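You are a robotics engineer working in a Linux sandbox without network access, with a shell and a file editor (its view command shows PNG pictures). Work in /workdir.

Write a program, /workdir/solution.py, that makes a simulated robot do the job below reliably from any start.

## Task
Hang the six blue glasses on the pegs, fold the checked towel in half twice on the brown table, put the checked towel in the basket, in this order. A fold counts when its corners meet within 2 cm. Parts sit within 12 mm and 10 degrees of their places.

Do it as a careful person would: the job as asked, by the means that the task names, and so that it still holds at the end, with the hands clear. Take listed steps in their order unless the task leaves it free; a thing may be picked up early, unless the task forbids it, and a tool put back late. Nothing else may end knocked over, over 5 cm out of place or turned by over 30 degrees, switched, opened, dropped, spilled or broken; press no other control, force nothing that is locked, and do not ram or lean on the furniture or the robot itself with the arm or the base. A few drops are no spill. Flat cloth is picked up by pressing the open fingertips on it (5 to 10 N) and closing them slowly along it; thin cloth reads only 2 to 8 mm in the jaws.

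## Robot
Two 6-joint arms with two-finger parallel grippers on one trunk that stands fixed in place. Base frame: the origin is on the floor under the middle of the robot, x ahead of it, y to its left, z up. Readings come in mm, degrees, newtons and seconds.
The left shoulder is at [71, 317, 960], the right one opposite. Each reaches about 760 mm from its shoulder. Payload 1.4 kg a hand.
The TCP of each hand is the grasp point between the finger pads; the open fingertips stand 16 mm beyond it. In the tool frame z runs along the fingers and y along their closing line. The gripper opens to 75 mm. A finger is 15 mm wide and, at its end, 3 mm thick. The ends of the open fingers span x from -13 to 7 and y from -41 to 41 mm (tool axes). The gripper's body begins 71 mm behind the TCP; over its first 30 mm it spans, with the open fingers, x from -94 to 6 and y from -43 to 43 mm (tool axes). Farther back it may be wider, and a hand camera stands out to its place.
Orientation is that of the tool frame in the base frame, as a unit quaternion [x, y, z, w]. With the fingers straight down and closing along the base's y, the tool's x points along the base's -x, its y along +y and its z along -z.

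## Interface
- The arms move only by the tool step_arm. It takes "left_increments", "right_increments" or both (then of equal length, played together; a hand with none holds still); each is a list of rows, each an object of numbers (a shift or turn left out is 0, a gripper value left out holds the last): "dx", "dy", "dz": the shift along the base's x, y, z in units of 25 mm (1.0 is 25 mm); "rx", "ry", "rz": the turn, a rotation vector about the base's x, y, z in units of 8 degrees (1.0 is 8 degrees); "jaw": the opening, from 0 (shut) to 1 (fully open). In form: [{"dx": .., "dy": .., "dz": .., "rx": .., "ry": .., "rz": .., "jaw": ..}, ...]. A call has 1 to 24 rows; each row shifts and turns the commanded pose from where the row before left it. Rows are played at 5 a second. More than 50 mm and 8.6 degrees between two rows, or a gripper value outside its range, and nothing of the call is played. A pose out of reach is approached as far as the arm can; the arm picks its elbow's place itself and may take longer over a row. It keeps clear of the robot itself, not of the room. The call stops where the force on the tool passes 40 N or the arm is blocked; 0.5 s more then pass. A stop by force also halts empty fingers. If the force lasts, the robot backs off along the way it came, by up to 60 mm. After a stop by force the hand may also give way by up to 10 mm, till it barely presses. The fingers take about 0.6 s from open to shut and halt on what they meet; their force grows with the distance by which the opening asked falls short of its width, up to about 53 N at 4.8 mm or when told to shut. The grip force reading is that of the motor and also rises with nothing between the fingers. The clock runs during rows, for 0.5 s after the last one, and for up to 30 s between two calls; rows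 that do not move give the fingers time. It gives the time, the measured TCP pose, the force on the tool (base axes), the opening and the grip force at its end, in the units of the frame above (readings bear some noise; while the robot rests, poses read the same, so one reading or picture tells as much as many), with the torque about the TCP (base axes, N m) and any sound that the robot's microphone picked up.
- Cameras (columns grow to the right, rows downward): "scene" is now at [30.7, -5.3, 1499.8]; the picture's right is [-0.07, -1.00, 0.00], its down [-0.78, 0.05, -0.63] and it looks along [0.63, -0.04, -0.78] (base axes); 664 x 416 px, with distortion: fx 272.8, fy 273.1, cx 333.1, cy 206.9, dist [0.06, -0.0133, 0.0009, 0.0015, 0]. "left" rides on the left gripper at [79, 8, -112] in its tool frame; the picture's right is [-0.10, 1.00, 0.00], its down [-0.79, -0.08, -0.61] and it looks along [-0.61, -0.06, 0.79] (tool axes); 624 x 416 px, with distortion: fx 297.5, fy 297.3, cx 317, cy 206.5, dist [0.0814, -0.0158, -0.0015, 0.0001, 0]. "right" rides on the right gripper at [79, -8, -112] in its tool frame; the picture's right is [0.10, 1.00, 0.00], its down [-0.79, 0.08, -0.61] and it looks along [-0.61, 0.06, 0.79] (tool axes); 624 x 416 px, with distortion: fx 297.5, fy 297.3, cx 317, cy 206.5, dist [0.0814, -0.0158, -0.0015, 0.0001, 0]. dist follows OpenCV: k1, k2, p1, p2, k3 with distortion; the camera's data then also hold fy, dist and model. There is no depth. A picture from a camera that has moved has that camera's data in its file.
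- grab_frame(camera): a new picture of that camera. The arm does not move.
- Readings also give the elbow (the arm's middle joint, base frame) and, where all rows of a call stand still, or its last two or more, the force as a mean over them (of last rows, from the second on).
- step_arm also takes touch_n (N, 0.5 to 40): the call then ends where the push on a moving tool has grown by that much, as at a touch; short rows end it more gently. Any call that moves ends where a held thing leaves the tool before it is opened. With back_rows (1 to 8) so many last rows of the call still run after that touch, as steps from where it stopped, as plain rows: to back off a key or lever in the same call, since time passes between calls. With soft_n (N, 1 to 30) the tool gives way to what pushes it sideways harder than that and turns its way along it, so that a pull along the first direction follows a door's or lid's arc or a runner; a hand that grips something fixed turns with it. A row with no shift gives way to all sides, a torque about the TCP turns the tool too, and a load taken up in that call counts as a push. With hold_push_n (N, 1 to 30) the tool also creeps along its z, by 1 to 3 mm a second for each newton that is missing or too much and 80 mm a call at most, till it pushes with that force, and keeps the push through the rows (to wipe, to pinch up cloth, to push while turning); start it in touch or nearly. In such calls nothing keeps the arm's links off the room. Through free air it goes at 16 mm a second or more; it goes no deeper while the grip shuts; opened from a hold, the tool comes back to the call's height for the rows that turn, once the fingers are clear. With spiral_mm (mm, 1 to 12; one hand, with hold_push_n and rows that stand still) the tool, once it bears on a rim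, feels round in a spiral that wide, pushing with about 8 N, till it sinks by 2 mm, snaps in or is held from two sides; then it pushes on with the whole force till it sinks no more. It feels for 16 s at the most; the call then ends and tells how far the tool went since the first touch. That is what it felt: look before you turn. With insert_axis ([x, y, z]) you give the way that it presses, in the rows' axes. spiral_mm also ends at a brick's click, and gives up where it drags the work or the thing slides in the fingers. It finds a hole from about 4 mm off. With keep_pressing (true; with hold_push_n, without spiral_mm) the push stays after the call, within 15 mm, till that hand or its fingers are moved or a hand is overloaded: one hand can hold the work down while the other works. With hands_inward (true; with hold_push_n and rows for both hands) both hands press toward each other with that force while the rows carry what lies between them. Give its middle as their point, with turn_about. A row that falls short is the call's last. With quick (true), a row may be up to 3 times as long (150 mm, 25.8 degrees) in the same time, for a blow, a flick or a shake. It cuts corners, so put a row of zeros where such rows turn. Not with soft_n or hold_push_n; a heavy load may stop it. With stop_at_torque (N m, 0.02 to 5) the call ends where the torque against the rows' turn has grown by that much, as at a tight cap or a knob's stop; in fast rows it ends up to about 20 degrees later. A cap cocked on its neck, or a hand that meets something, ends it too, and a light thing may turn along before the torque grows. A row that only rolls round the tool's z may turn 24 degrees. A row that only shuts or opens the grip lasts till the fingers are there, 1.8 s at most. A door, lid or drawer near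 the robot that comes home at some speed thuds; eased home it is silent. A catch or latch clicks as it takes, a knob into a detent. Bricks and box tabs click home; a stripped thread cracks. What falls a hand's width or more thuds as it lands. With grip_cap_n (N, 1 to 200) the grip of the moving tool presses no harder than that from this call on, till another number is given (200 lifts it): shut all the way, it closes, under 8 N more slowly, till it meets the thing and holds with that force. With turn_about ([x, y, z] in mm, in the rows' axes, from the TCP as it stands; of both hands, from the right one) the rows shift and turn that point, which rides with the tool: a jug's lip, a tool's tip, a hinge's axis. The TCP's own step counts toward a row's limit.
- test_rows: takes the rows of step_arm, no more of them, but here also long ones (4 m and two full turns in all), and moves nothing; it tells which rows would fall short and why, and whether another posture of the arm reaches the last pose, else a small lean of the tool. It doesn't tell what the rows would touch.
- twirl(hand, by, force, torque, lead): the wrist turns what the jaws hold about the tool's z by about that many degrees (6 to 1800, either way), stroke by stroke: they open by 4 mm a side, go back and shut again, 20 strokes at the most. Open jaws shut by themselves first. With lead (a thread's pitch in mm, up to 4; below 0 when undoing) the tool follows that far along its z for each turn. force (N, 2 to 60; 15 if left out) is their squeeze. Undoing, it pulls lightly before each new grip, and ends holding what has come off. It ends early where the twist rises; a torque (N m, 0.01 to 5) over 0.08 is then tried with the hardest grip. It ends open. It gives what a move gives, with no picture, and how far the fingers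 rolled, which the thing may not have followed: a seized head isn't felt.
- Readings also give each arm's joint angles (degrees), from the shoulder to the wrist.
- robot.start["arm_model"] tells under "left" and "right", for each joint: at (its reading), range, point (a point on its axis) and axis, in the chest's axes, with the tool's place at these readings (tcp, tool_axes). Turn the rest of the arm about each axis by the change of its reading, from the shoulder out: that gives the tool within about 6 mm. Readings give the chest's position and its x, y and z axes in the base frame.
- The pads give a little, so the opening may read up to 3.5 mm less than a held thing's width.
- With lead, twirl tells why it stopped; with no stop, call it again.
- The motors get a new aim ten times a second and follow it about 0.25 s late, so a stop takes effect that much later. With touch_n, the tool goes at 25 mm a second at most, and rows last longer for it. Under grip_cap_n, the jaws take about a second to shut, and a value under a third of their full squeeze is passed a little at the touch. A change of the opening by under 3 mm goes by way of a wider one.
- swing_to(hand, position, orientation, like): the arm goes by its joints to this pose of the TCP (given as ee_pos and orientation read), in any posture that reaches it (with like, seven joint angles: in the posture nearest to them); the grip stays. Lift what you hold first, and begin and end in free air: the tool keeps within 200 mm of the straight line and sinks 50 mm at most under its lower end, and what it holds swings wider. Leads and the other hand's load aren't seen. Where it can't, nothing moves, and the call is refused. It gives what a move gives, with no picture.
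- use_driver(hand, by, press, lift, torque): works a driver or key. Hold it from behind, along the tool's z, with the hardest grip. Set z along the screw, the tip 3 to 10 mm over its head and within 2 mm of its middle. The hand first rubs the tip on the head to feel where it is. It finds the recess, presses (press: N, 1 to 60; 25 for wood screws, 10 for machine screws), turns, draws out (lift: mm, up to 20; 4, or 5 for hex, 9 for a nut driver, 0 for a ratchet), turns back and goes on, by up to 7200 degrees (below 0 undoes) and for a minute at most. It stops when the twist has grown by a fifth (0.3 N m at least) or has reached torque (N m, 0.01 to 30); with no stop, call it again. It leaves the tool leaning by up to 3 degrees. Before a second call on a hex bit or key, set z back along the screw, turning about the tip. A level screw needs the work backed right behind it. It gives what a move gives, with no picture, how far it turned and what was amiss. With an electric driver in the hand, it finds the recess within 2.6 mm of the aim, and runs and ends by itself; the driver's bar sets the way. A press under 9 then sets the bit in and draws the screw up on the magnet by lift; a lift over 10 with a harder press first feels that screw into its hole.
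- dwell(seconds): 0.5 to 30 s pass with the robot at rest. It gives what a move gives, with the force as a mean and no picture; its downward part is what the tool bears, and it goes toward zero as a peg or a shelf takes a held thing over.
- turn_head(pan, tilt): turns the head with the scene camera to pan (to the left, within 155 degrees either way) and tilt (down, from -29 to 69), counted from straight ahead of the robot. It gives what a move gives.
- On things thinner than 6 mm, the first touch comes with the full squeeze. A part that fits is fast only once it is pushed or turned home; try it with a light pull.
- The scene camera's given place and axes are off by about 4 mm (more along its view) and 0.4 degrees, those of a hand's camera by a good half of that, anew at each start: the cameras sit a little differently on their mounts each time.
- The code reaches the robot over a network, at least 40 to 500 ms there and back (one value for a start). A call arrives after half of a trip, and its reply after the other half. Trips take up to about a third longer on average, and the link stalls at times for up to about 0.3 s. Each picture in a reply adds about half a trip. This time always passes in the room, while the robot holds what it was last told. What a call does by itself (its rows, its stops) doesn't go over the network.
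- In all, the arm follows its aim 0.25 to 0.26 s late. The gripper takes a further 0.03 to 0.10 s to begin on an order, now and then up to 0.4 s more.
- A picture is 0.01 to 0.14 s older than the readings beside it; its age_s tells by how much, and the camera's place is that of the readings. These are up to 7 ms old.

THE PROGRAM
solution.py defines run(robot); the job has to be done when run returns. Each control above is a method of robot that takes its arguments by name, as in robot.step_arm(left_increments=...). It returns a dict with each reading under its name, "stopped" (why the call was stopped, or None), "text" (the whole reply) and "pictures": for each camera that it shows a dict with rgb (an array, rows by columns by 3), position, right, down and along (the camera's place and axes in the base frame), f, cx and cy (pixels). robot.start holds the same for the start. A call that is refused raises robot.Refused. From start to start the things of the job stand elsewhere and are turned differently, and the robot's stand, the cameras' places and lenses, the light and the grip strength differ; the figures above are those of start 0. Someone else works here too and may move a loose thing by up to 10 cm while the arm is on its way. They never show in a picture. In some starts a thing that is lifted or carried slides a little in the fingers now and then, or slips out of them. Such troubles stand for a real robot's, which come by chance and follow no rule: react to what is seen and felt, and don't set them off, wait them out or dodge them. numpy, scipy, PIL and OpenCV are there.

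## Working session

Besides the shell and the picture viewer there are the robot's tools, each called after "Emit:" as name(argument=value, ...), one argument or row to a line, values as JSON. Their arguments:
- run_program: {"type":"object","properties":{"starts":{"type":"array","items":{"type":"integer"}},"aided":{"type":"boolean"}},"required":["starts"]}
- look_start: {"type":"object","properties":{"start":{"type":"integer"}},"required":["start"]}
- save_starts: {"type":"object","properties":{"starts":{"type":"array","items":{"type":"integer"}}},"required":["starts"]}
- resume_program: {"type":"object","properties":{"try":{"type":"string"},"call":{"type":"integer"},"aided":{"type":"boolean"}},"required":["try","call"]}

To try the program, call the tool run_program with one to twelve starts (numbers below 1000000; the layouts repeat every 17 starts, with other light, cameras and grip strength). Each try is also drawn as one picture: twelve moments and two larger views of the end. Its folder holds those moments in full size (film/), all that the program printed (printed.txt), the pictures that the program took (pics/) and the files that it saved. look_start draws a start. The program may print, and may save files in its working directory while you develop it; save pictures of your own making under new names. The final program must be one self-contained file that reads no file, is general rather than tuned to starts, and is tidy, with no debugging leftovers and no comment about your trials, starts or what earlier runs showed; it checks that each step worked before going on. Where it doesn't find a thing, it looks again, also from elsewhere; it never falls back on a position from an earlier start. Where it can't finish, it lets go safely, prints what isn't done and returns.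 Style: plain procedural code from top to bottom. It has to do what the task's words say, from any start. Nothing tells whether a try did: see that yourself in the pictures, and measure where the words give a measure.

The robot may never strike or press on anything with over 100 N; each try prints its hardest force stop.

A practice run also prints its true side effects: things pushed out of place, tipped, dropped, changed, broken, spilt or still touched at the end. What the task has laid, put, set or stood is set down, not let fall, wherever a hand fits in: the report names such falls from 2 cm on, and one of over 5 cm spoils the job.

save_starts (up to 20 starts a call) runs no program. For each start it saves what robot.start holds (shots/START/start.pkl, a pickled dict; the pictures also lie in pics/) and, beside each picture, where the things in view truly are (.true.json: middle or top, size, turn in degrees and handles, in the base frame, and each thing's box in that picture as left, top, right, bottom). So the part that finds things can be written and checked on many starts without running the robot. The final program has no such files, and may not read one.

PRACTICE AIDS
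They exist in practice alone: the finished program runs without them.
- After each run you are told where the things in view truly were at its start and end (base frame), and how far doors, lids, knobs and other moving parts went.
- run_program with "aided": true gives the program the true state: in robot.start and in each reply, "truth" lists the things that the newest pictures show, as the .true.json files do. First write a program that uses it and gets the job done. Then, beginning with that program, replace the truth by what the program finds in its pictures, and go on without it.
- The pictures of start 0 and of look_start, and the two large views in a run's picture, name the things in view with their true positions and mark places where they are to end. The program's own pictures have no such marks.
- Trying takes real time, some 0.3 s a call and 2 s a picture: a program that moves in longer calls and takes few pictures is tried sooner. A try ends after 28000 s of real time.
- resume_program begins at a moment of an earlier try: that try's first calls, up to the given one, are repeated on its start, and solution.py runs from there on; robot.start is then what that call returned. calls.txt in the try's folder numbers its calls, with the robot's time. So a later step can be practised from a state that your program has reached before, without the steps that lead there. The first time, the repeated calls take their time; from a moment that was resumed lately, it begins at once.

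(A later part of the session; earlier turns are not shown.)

```bash
cd /workdir/dev; cat parts/p3_glass.py; cat show7.py; cat sum.sh; cat off.py; nproc
```

```text
# ---------------------------------------------------------------- seeing the glasses and the stand

GLASS = ((28.4, 0.0), (25.45, 47.5), (22.5, 95.0))      # radius at each height, rim down
PEG = ((21.7, 0.0), (15.0, 64.0), (11.0, 69.0))
PLATE = TABLE + 6
RING = np.array([at(toward(angle), 0) for angle in range(0, 360, 15)])


def solid(foot, profile, axes=np.eye(3)):
    return foot + np.vstack([RING * radius + UP * height for radius, height in profile]) @ axes.T


def on_stand(stand, points):
    """Points given in the axes of the stand (x, y, turn), in the base frame."""
    return at(stand, PLATE) + np.array(points, float) @ turn([0, 0, stand[2]]).T


def pegs(stand):
    return on_stand(stand, list(itertools.product((-36.25, 36.25), (-72, 0, 72), [0])))


def stand_solids(stand):
    plate = on_stand(stand, list(itertools.product((-69.5, 69.5), np.linspace(-110, 110, 4), (-6, 0))))
    return [plate] + [solid(peg, PEG) for peg in pegs(stand)]


def paint(view, solids):
    """The pixels that these convex solids cover."""
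    mask = np.zeros(view["u"].shape, np.uint8)
    for points in solids:
        X = (points - view["place"]) @ view["axes"].T
        points = points[np.hypot(X[:, 0], X[:, 1]) < 1.8 * X[:, 2]]
        if len(points) > 5:
            hull = cv2.convexHull(project(view, points).astype(np.float32))[:, 0]
            out = hull - hull.mean(0)
            hull -= 0.5 * out / (np.linalg.norm(out, axis=1)[:, None] + 1e-6)
            cv2.fillConvexPoly(mask, np.round(hull * 16).astype(np.int32), 1, shift=4)
    return mask


def evidence(view):
    """For each pixel, from -1 to 1, whether it shows a blue glass and whether the red stand."""
    u, v, free = view["u"], view["v"], ~robot_mask(view)
    blue = np.clip((v - u - 0.12) / 0.2, -1, 1)
    blue = np.where(view["light"][..., 2] > 0.25, blue, np.minimum(blue, -0.3))
    red = np.clip(np.minimum(u - 0.55, u + v - 0.28) / 0.12, -1, 1)
    return (blue * free).astype(np.float32), (red * (free & ~grown(blue > 0, 2))).astype(np.float32)


def fit(view, layer, solids_of, guess, spread):
    """The values near guess whose solids best cover the layer, and their share of agreement."""
    guess, spread = np.array(guess, float), np.array(spread, float)
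    size = np.sqrt(paint(view, solids_of(guess)).sum() + 100.0)

    def cost(x):
        mask = paint(view, solids_of(guess + x * spread))
        return 0.3 * x @ x - cv2.mean(layer, mask)[0] * cv2.countNonZero(mask) / size

    x = np.zeros(len(guess))
    for step in (0.8, -0.3):
        simplex = x + np.vstack([0 * x, step * np.eye(len(x))])
        x = minimize(cost, x, method="Nelder-Mead",
                     options=dict(initial_simplex=simplex, xatol=0.03, fatol=0.05, maxfev=120)).x
    under = layer[paint(view, solids_of(guess + x * spread)) > 0]
    return guess + x * spread, float(under.sum() / (np.abs(under).sum() + 0.15 * len(under) + 20))


def fit_glass(view, blue, guess, others, spread=10):
    """Foot of the glass near guess, and how well it agrees with the picture."""
    layer = np.where(paint(view, [solid(foot, GLASS) for foot in others]) > 0, np.minimum(blue, 0), blue)
    xy, share = fit(view, layer, lambda xy: [solid(at(xy, guess[2]), GLASS)], guess[:2], (spread, spread))
    return at(xy, guess[2]), share


def find_stand(view, red):
    grid = plan_grid((550, 300), 400, 4.0)
    cover = cv2.blur(from_above(view, red, grid, PLATE), (55, 35))
    xy = grid[np.unravel_index(cover.argmax(), cover.shape)]
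    guesses = [np.r_[xy, angle] for angle in (0, 60, -60)] + bot.stands[-1:]
    fits = [fit(view, red, stand_solids, guess, (25, 25, 15)) for guess in guesses]
    return max(fits, key=lambda found: red[paint(view, stand_solids(found[0])) > 0].sum())


def find_glasses(view, blue, known):
    """Feet of all glasses that stand in view, beginning with the known ones."""
    grid, glasses = plan_grid((550, 250), 450, 3.0), list(known)
    while len(glasses) < 6:
        layer = np.where(paint(view, [solid(foot, GLASS) for foot in glasses]) > 0, np.minimum(blue, 0), blue)
        score = sum(cv2.filter2D(from_above(view, layer, grid, TABLE + 4 + height), -1,
                                 disc(radius / 3) / disc(radius / 3).sum()) for radius, height in GLASS)
        for foot in glasses:
            score[np.linalg.norm(grid - foot[:2], axis=2) < 45] = -1
        if score.max() < 0.5:
            break
        glasses.append(at(grid[np.unravel_index(score.argmax(), score.shape)], TABLE + 4))
        for i in 2 * list(range(len(glasses) - 1, len(known) - 1, -1)):
            if dist(glasses[i], glasses[-1]) < 140:
                glasses[i] = fit_glass(view, blue, glasses[i], glasses[:i] + glasses[i + 1:], 20)[0]
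    return glasses


def glass_scene(view):
    """The loose glasses and the numbers of the pegs that bear one."""
    blue, red = evidence(view)
    stand, share = find_stand(view, red)
    if share < 0.3:
        raise Miss("the stand is not to be seen")
    if not bot.stands or np.abs(stand - bot.stands[-1]).max() > 5:
        bot.stands.append(stand)
        bot.stand = None
    places = pegs(stand)
    taken = []
    for i, peg in enumerate(places):
        tops = project(view, solid(peg, ((16, 95), (8, 95), (12, 60)))).round().astype(int)
        under = blue[np.clip(tops[:, 1], 0, len(blue) - 1), np.clip(tops[:, 0], 0, blue.shape[1] - 1)]
        if (under > 0).mean() > 0.85:
            taken.append(i)
    loose = find_glasses(view, blue, places[taken])[len(taken):]
    dbg("scene: stand", stand, share, "taken", taken, "loose", np.array(loose).tolist() and np.array(loose)[:, :2].round().tolist())  #DBG
    return loose, taken


# ---------------------------------------------------------------- hanging the glasses

HOLD = np.array([-8.0, 0.0, -26.0])     # from the fingertips to where a glass's axis is gripped
TAPER = 0.124                           # of a glass's width, for each mm of its height
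GRIP_HEIGHT = 77.0                      # above the rim
CARRY = 868.0                           # height of a carried rim: above all other glasses
JAW_AT_TRAY, JAW_AT_STAND = 69.0, 61.0


def glass_pose(foot, R):
    return foot + UP * GRIP_HEIGHT - R @ HOLD, R


def hand_gap(pose, opening, posts):
    """The gap between a hand and upright posts (x, y, radius, top)."""
    balls = [(x, side * (opening + thick) / 2, z, thick / 2) for side in (-1, 1) for x in (-14, -2)
             for z, thick in ((0, 3), (-15, 8), (-30, 14), (-50, 23))]
    balls += [(x, y, -100, 16) for x in (-85, -45, -10) for y in (-45, 0, 45)]
    balls = np.array(balls + [(40, 0, -150, 22), (*CAMERA, 26), (0, 0, -150, 45)], float)
    centres, posts = pose[0] + balls[:, :3] @ pose[1].T, np.array(list(posts) + [(0, 0, 2000, TABLE - 20)])
    beside = np.linalg.norm(centres[:, None, :2] - posts[:, :2], axis=2) - posts[:, 2]
    above = centres[:, 2:] - posts[:, 3]
    gaps = np.where((beside > 0) & (above > 0), np.hypot(beside, above), np.maximum(beside, above))
    return (gaps - balls[:, 3:]).min()


def best_axes(foot, tilt, opening, posts):
    """The roomiest way to hold a glass at foot with this tilt: its merit and the tool's axes."""
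    ways = []
    for yaw in (0, -10, 10, -20, 20, -32, 32, -45, 45, -60, 60):
        R = tool(bearing("left", foot) + yaw, tilt)
        ways.append((min(hand_gap(glass_pose(foot, R), opening, posts), 16) - abs(yaw) / 12, R))
    for merit, R in sorted(ways, key=lambda way: -way[0]):
        if all(reaches("left", glass_pose(at(foot, z), R)) for z in (CARRY, foot[2])):
            return merit, R
    return -100.0, None


def plan_carry(loose, taken):
    """Which glass goes on which peg next, and the tool's axes at either end."""
    places, plans = pegs(bot.stand), []
    outer = np.sign(bearing("left", bot.stand))
    peg = max(set(range(6)) - set(taken), key=lambda i: 4 * places[i][0] + outer * places[i][1])

    def posts(glass):
        return ([(*foot[:2], 25, foot[2] + 95) for foot in loose + list(places[taken]) if foot is not glass]
                + [(*places[i][:2], 17, PLATE + 69) for i in range(6) if i != peg])

    tilts = [tilt for tilt in range(5, 66, 5) if best_axes(places[peg], tilt, JAW_AT_STAND, [])[1] is not None]
    for tilt, glass in itertools.product(tilts[:5], loose):
        room, pick = best_axes(glass, tilt, JAW_AT_TRAY, posts(glass))
        more_room, put = best_axes(places[peg], tilt, JAW_AT_STAND, posts(glass))
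        if pick is not None and put is not None:
            merit = min(room, more_room) + (room + more_room) / 4 - abs(tilt - 10) / 5 - glass[0] / 30 + outer * glass[1] / 60
            plans.append((merit, glass, peg, pick, put))
            if merit >= max(plan[0] for plan in plans): best = (room, more_room, tilt, peg, glass)  #DBG
    if not plans:
        raise Trouble("a glass or its peg is out of reach")
    dbg("plan", *best)  #DBG
    return max(plans, key=lambda plan: plan[0])[1:]


def measure_stand():
    """The stand's place as the left hand's own camera sees it."""
    seen, found = bot.stands[-1], []
    azimuth = bearing("left", seen)
    for back, height, tilt in ((135, 905, 28), (75, 895, 38)):
        go("left", leaned("left", at(seen[:2] - back * toward(azimuth), height), tool(azimuth, tilt)),
           jaw=FULL_JAW, step=44, rest=2)
        view = look("left")
        x, share = fit(view, evidence(view)[1], lambda x: [points + UP * x[3] for points in stand_solids(x)],
                       np.r_[seen, 0], (8, 8, 1.5, 3))
        dbg("stand", x - np.r_[seen, 0], share)  #DBG
        found += [x[:3]] if share > 0.3 else []
    if not found:
        raise Miss("the stand is not where it was")
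    return np.mean(found, axis=0)


def glass_slide():
    """How far the held glass has slid down; the fingers close along its taper as it does."""
    if width("left") < 40:
        raise Miss("the glass slipped out of the fingers")
    slid = max(bot.grip - width("left"), 0) / TAPER
    bot.held, bot.grip = bot.held - UP @ where("left")[1] * slid, width("left")
    return slid


def pick_glass(glass, R, others):
    """Look at the glass from close by, grip it and lift it. Gives the place it stood at."""
    outward = at(toward(heading(R[:, 1]) - 90), 0)
    go("left", leaned("left", at(glass, 915) - 25 * outward, tool(heading(outward), 12)),
       jaw=JAW_AT_TRAY, step=44, rest=2)
    view = look("left")
    blue = evidence(view)[0]
    others = [fit_glass(view, blue, foot, [glass] + others[:i] + others[i + 1:], 5)[0]
              if dist(foot, glass) < 140 else foot for i, foot in enumerate(others)]
    foot, share = fit_glass(view, blue, glass, others)
    dbg("glass", glass, foot - glass, share)  #DBG
    if share < 0.6 or dist(foot, glass) > 18:
        raise Miss("the glass is not where it was")
    pose = glass_pose(foot, R)
    go("left", raised(pose, 70), raised(pose, 45), step=25)
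    go("left", pose, step=14, rest=2)
    if lag("left")[2] > 10:
        raise Miss("the fingers met something beside the glass")
    settle(["left"], within=7, tries=1)
    set_jaws({"left": 0}, rows=5)
    if not 43 < width("left") < 58:
        raise Miss("the glass is not in the fingers")
    tip, axes = where("left")
    bot.held, bot.grip = (foot - tip) @ axes, width("left")
    go("left", raised(pose, 25), step=10)
    go("left", raised(pose, CARRY - foot[2] + 4), step=25)
    return foot


def see_held_glass(view, blue, R, others):
    """Where the held glass's foot is, in the tool frame; the glass stood upright at the axes R."""
    tip, axes = where("left")
    seen_through = [(0.98 * radius, height) for radius, height in GLASS]

    def placed(x):
        upright, pitch, across = axes @ R.T, turn(axes[:, 1] * x[3]), axes[:, 1]
        shift = np.cross(across, upright[:, 2]) * x[0] + across * x[1] + upright[:, 2] * x[2]
        return tip + axes @ HOLD + pitch @ axes @ (bot.held - HOLD) + shift, pitch @ upright

    layer = np.where(paint(view, [solid(foot, GLASS) for foot in others]) > 0, np.minimum(blue, 0), blue)
    x, share = fit(view, layer, lambda x: [solid(placed(x)[0], seen_through, placed(x)[1])],
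                   np.zeros(4), (4, 2, 5, 4))
    dbg("held", x, share)  #DBG
    return (placed(x)[0] - tip) @ axes


def lower_glass(place, R):
    """Set the held glass down at a place and leave it. Tells whether it got all the way down."""
    def pose(height):
        return at(place, height) - R @ bot.held, R

    go("left", pose(CARRY), pose(PLATE + 86), step=18, rest=2)
    settle(["left"], within=6, tries=1)
    for height in (PLATE + 45, place[2] - 3):
        go("left", pose(height), step=12, rest=2)
        if lag("left")[2] > 14:
            go("left", pose(CARRY), step=18)
            return False
    set_jaws({"left": JAW_AT_STAND}, rows=4)
    go("left", pose(place[2] + 30), step=12)
    go("left", pose(place[2] + 85), step=25)
    return True


def put_glass(peg, R, others):
    """Check the grip and the stand from close by, and let the held glass down over a peg."""
    outward, place = at(toward(heading(R[:, 1]) - 90), 0), pegs(bot.stand)[peg]
    ahead = at(place, CARRY + 4) - 50 * outward - R @ bot.held, R
    go("left", *[leaned("left", *raised(pose, 24)) for pose in (bot.arm["left"].aim, ahead)], ahead, step=28, rest=2)
    glass_slide()
    view = look("left")
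    blue, red = evidence(view)
    bot.held = see_held_glass(view, blue, R, others)
    under = red[paint(view, stand_solids(bot.stand)) > 0]
    dbg("stand agrees", under.sum() / (np.abs(under).sum() + 1500))  #DBG
    return under.sum() > -0.25 * (np.abs(under).sum() + 1500) and lower_glass(place, R)


def hang_one_glass():
    """Hang the next glass. Tells whether all of them hang already."""
    park(["left"])
    loose, taken = glass_scene(look("scene"))
    if len(taken) == 6:
        return True
    if not loose:
        raise Miss("a glass is missing")
    if bot.stand is None:
        bot.stand = measure_stand()
    if bot.tray is None:
        bot.tray = np.r_[np.mean(loose, axis=0)[:2], 0]
    glass, peg, pick, put = plan_carry(loose, taken)
    others = [foot for foot in loose if foot is not glass] + list(pegs(bot.stand)[taken])
    foot = pick_glass(glass, pick, others)
    if glass_slide() > 14 or not put_glass(peg, put, others):
        dbg("PUT BACK")  #DBG
        bot.stand = None
        lower_glass(foot, pick)
    return False


def hang_glasses():
    bot.stands, bot.tray = [], None
    for _ in range(16):
        try:
            if hang_one_glass():
                return
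        except Miss as miss:
            dbg("MISS", miss)  #DBG
            set_jaws({"left": JAW_AT_TRAY})
    raise Trouble("not all glasses hang on their pegs")
import sys,re
from off import *
# show7.py scale cols run ... : the judged top views, with the places that were pinched next and the true corners
scale=float(sys.argv[1]); cols=int(sys.argv[2]); ims=[]
for a in sys.argv[3:]:
    run,_,rng=a.partition(':'); lo,hi=map(int,rng.split('-')) if rng else (0,9999)
    txt=open(f'/workdir/runs/{run}/log.txt').read()
    first=int(re.search(r'MARK glasses call (\d+)',txt).group(1))
    site=re.search(r'site \S+ \[\s*(\S+)\s+(\S+?)\s*\]',txt); cx,cy=float(site.group(1))+160,float(site.group(2))
    last=None
    for v in load(run):
        m=re.search(r'\[%d\] look scene[^\n]*\ntray[^\n]*\nbasket[^\n]*\nsite[^\n]*\nSCORE(.*?)(?=\ntray|\Z)'%v['call'],txt,re.S)
        if v['name']=='scene' and v['call']>first and m and lo<=v['call']<=hi:
            t=v['truth'].get('checked towel'); C=np.array(t['own_corners']) if t else np.zeros((0,3))
            g=plan_grid((cx,cy),230,scale); im=from_above(v,bgr(v),g,752).astype(np.uint8)[::-1,::-1].copy()
            px=lambda q:tuple((len(g)-1-(np.array(q[:2])-g[0,0])/scale)[::-1].astype(int).tolist())
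            for a,b in re.findall(r'middle \[(.*?)\] \[(.*?)\]',m.group(1)):
                cv2.circle(im,px(np.fromstring(a,sep=' ')+np.fromstring(b,sep=' ')),4,(0,255,0),-1)
            for i,c in enumerate(C): cv2.circle(im,px(c),3,(255,255,0) if c[2]<753 else (255,0,0),-1)
            tag='S' if 'STROKE' in m.group(1) else 'F' if 'fold1' in m.group(1) else '1' if 'middle' in m.group(1) and 'chosen' not in m.group(1) else ''
            cv2.putText(im,f"{run[9:]} {v['call']} {tag}",(2,12),0,.45,(255,255,255))
            if last is not None and C.shape==last.shape and np.abs(C-last).max()<3: ims.pop()
            last=C; ims.append(im)
ims+= [ims[0]*0]*(-len(ims)%cols)
cv2.imwrite('m1.png',np.vstack([np.hstack(ims[i:i+cols]) for i in range(0,len(ims),cols)]))
for d in /workdir/runs/$1_start*; do echo -n "${d##*start}: "; sed -n '/MARK glasses/,$p' $d/log.txt | grep -E 'PINCH|MISS|SCORE|chosen|CRASH|Error|STROKE|DONE|TROUBLE|PUSH' | sed -E "s/SCORE state0 t ([0-9]*).*open ([0-9.]*).*/[\2]/; s/SCORE state1 t ([0-9]*).*/<F1@\1>/; s/SCORE state2 t ([0-9]*)\S* xy ([0-9]*).*/<F2@\1 \2>/; s/PINCH //; s/'left': /L/; s/'right': /R/; s/chosen ([0-9]*).*/m\1/; s/STROKE (.).*/s\1/; s/; the commanded.*//; s/stopped in row//" | grep -vE '^\{(L[1-4].[0-9])?(, )?(R[1-4].[0-9])?\}' | cut -c1-70 | tr '\n' ' '; echo; done
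"""offline: load the current code and the logs"""
import build,sys,pickle,glob,os
from mont import mont
exec(compile(build.source(),'sol','exec'))
DBG.echo=True
class Fake:
    def __init__(s,start): s.start=start
    def grab_frame(s,camera): return dict(pictures={camera:s.pic})
def fake_look(now,cam,pic):
    bot.now=now; bot.robot.pic=pic; return look(cam)
def load(run,cal=True):
    """list of (call, view, truth)"""
    L=pickle.load(open(f'/workdir/runs/{run}/log.pkl','rb'))
    st=L[0]['r']
    if 'arm_model' not in st: st=pickle.load(open('/workdir/shots/3/start.pkl','rb'))
    connect(Fake(st)); now=st; out=[]
    for e in L:
        if 'clock' in e['r']: now=e['r']
        if e['name']=='grab_frame':
            if e['cal']:
                for h in HANDS: bot.arm[h].errors,bot.arm[h].side=e['cal'][h][:2]
                bot.head_error=e['head']
            for cam,p in e['r']['pictures'].items():
                v=fake_look(now,cam,dict(p,rgb=cv2.imdecode(p['rgb'],1))); v['call']=e['call']; v['truth']={t['name']:t for t in e['r'].get('truth') or []}; v['all']=e['r'].get('truth') or []; v['now']=now
                out.append(v)
    return out
def bgr(v): return cv2.cvtColor(v['rgb'],cv2.COLOR_RGB2BGR).copy()
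2
```

```bash
cd /workdir/dev; bash sum.sh 025 | cut -c1-900; python3 show7.py 2 8 025_start137 025_start140 025_start143 >/dev/null 2>&1; python3 -c "
import cv2; print(cv2.imread('m1.png').shape)"
```

```text
137: [0.21] m0 [0.63] m0 [0.6] m0 [0.6] sr [0.57] m0 [0.75] sr [0.75] m0 [0.84] MISS an edge of the towel is not to be seen [0.84] MISS an edge of the towel is not to be seen [0.84] MISS an edge of the towel is not to be seen [0.84] sr [0.85] MISS an edge of the towel is not to be seen [0.85] MISS an edge of the towel is not to be seen [0.85] MISS an edge of the towel is not to be seen [0.85] [0.35] m0 [0.56] m0 MISS the towel is not where it was [0.56] m0 MISS the towel is not where it was [0.56] m0 [0.59] m0 [0.72] sl [0.7] [0.3] m0 [0.5] m0 [0.42] m0 {L2.3, R0.0} MISS the fingers did not catch the towel [0.43] m0 [0.32] m0 [0.51] sr [0.51] [0.27] m0 [0.46] m0 [0.77] sl sr [0.77] m0 [0.87] MISS an edge of the towel is not to be seen [0.87] MISS an edge of the towel is not to be seen [0.87] MISS an edge of the towel is not to be seen [0.87] m0 TROUBLE Trouble('late') 
138: [0.21] m0 [0.63] m0 [0.6] sr [0.59] m1 [0.56] m0 [0.56] m0 MISS an arm fell short of its pose [0.37] [0.34] m0 [0.39] m0 [0.47] m0 [0.41] m0 [0.71] m0 [0.7] sl sr [0.72] [0.38] m1 {L5.1, R3.7} [0.38] m0 [0.42] m0 [0.64] sl [0.68] m0 [0.7] sl [0.68] m0 MISS  7 (left hand): the held thing left the tool [0.66] [0.32] m0 [0.94] {L6.9, R1.4} <F1@1198> TROUBLE Trouble('late') 
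139: [0.21] m0 {L2.6, R5.4} [0.55] m1 [0.62] sl sr [0.63] m0 [0.8] m0 [0.64] sl sr [0.71] m0 [0.73] sl [0.73] [0.34] m0 [0.81] m0 [0.57] m0 [0.88] <F1@723> MISS an edge of the towel is not to be seen <F1@735> MISS an edge of the towel is not to be seen <F1@746> MISS an edge of the towel is not to be seen <F1@758> [0.49] m0 [0.84] <F1@836> [0.5] sl [0.49] m0 [0.82] MISS an edge of the towel is not to be seen [0.82] MISS an edge of the towel is not to be seen [0.82] MISS an edge of the towel is not to be seen [0.82] m0 {L0.0, R1.6} MISS the fingers did not catch the towel [0.8] m0 [0.73] sl [0.74] m0 [0.79] sl [0.78] m0 [0.87] <F1@1224> [0.51] sr [0.51] m0 [0.84] sl [0.82] m0 TROUBLE Trouble('late') 
140: [0.21] m0 [0.68] m0 [0.65] sr [0.67] m0 {L2.7, R0.0} MISS the fingers did not catch the towel [0.65] m0 [0.76] MISS an edge of the towel is not to be seen [0.76] MISS an edge of the towel is not to be seen [0.76] MISS an edge of the towel is not to be seen [0.76] sr [0.76] MISS an edge of the towel is not to be seen [0.76] MISS an edge of the towel is not to be seen [0.76] MISS an edge of the towel is not to be seen [0.76] m0 [0.82] sr [0.83] [0.44] m0 [0.29] m0 [0.46] m1 [0.66] m0 [0.8] sl sr [0.81] m0 [0.8] sl [0.79] MISS an edge of the towel is not to be seen [0.79] MISS an edge of the towel is not to be seen [0.79] MISS an edge of the towel is not to be seen [0.79] [0.28] m0 [0.28] m0 [0.53] m0 [0.45] m0 {L2.4, R0.0} MISS the fingers did not catch the towel [0.5] m0 [0.53] [0.29] m0 [0.36] m0 [0.79] sl sr TROUBLE Trouble('late') 
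141: [0.21] m0 [0.58] m0 [0.7] sr [0.71] m0 [0.84] {L0.0, R5.9} MISS the fingers did not catch the towel [0.83] <F1@450> MISS an edge of the towel is not to be seen <F1@525> MISS an edge of the towel is not to be seen <F1@538> MISS an edge of the towel is not to be seen <F1@550> [0.5] sl [0.48] m0 [0.87] <F1@654> {L8.9} MISS the plies jammed in the fingers <F1@707> <F2@770 13> {R7.8} MISS the plies jammed in the fingers <F2@823 37> {R8.1} MISS the plies jammed in the fingers <F2@874 48> {R6.3} MISS the plies jammed in the fingers <F2@924 54> [0.27] m0 [0.35] m0 [0.32] m0 [0.54] m0 [0.58] sl sr [0.58] m0 [0.56] [0.35] m0 [0.54] m0 [0.53] m0 TROUBLE Trouble('late') 
142: [0.21] m0 [0.62] m0 [0.58] sl sr [0.59] m0 [0.8] m0 [0.9] {L0.0, R8.4} MISS the fingers did not catch the towel [0.86] <F1@539> <F2@632 238> [0.33] m0 [0.43] m0 [0.39] m0 [0.87] {L0.0, R2.3} MISS the fingers did not catch the towel [0.84] <F1@842> [0.49] sr [0.49] m0 [0.83] <F1@1005> [0.5] sl [0.51] m0 [0.9] <F1@1165> [0.5] sl [0.5] m0 [0.84] MISS  7 (right hand): the held thing left the tool [0.76] sl [0.76] TROUBLE Trouble('late') 
143: [0.21] m0 [0.56] m0 [0.5] sr [0.53] m0 [0.48] m0 [0.48] m0 [0.48] [0.28] m0 [0.33] m0 {L6.4, R2.4} [0.39] m0 [0.49] m0 [0.51] m0 [0.69] [0.38] m0 [0.49] m0 [0.44] m0 [0.53] sl [0.52] m0 [0.5] m1 [0.69] [0.32] m0 [0.48] m0 [0.51] sl sr [0.49] m0 TROUBLE Trouble('late') 
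144: [0.21] m0 [0.78] sr [0.79] m0 [0.84] MISS  7 (right hand): the held thing left the tool [0.82] <F1@399> [0.49] sl [0.49] m0 [0.53] sr [0.54] m0 [0.5] sl sr [0.52] m0 [0.48] sr [0.49] m0 [0.58] sr [0.6] m0 [0.68] sr [0.71] [0.42] m0 [0.65] m1 MISS  21 (left hand): the arm was blocked (arm near the other arm) [0.65] m0 [0.83] m0 [0.63] sl sr [0.66] m0 [0.7] sl [0.67] [0.39] m0 [0.74] <F1@1211> [0.46] m0 [0.82] TROUBLE Trouble('late') 
145: PUSH TRAY 28 -94.01 [0.21] m0 [0.6] m0 MISS an arm fell short of its pose [0.3] m0 {L3.8, R6.0} [0.3] m1 {L3.8, R7.5} [0.31] m1 [0.44] [0.31] m0 [0.61] sl sr [0.66] m0 {L0.0, R2.5} MISS the fingers did not catch the towel [0.66] m0 {L0.0, R3.2} MISS the fingers did not catch the towel [0.65] m0 [0.65] sl sr [0.65] m0 [0.78] [0.43] m0 [0.45] m0 [0.47] m0 [0.57] sr [0.55] m0 [0.47] m1 [0.66] MISS  7 (right hand): the held thing left the tool [0.66] m0 [0.6] m0 MISS  2 (left hand): the force on the tool passed its limit at 40 N (t [0.6] m0 MISS  2 (left hand): the force on the tool passed its limit at 40 N (t [0.6] m0 [0.55] sr TROUBLE Trouble('late') 
146: PUSH TRAY 28 -86.64 [0.21] m0 [0.63] sl sr [0.64] m0 {L2.7, R0.0} MISS the fingers did not catch the towel [0.64] m0 {L3.7, R0.0} MISS the fingers did not catch the towel [0.62] m0 [0.49] m0 [0.42] [0.33] m0 [0.48] m0 [0.52] m0 [0.64] m0 [0.45] m0 [0.82] sl [0.83] [0.21] m0 [0.42] m0 [0.36] m0 [0.35] m0 [0.5] m0 [0.41] [0.29] m0 [0.27] m0 TROUBLE Trouble('late') 
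147: PUSH TRAY 20.35 86.26 [0.21] m0 [0.86] sr [0.86] m0 {L2.3, R0.0} MISS the fingers did not catch the towel [0.83] m0 {L2.9, R0.0} MISS the fingers did not catch the towel [0.81] m0 [0.75] sl sr [0.8] m0 [0.84] {L1.9, R0.0} MISS the fingers did not catch the towel [0.81] <F1@559> [0.49] sl [0.52] m0 [0.84] sr [0.84] m0 {L1.7, R0.0} MISS the fingers did not catch the towel [0.83] MISS  7 (left hand): the held thing left the tool [0.82] <F1@805> [0.51] m0 [0.82] sl [0.77] m0 [0.84] sl [0.82] m0 [0.85] {L6.7, R2.3} <F1@1076> MISS an edge of the towel is not to be seen <F1@1111> MISS an edge of the towel is not to be seen <F1@1137> {L5.9} MISS the plies jammed in the fingers <F1@1220> [0.49] m0 {L6.5, R2.1} [0.5] m0 [0.41] m0 [0.33] m0 TROUBLE Trouble('late') 
148: [0.21] m0 [0.64] m0 {L2.6, R6.7} [0.58] m0 [0.68] m1 [0.75] m0 [0.66] sl [0.67] {L7.4} [0.34] m0 [0.33] m0 [0.4] m0 [0.62] m0 {L6.7, R2.2} [0.67] sl [0.69] m0 [0.85] sl sr [0.83] [0.44] m0 [0.85] MISS an edge of the towel is not to be seen [0.85] MISS an edge of the towel is not to be seen [0.85] MISS an edge of the towel is not to be seen [0.85] m0 [0.72] m0 [0.69] sl sr [0.69] m0 MISS the towel is not where it was [0.69] m0 MISS the towel is not where it was [0.69] [0.31] m0 {L7.8, R4.4} [0.53] m0 [0.51] m1 MISS an arm fell short of its pose [0.47] m0 TROUBLE Trouble('late') 
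(2310, 1848, 3)
```

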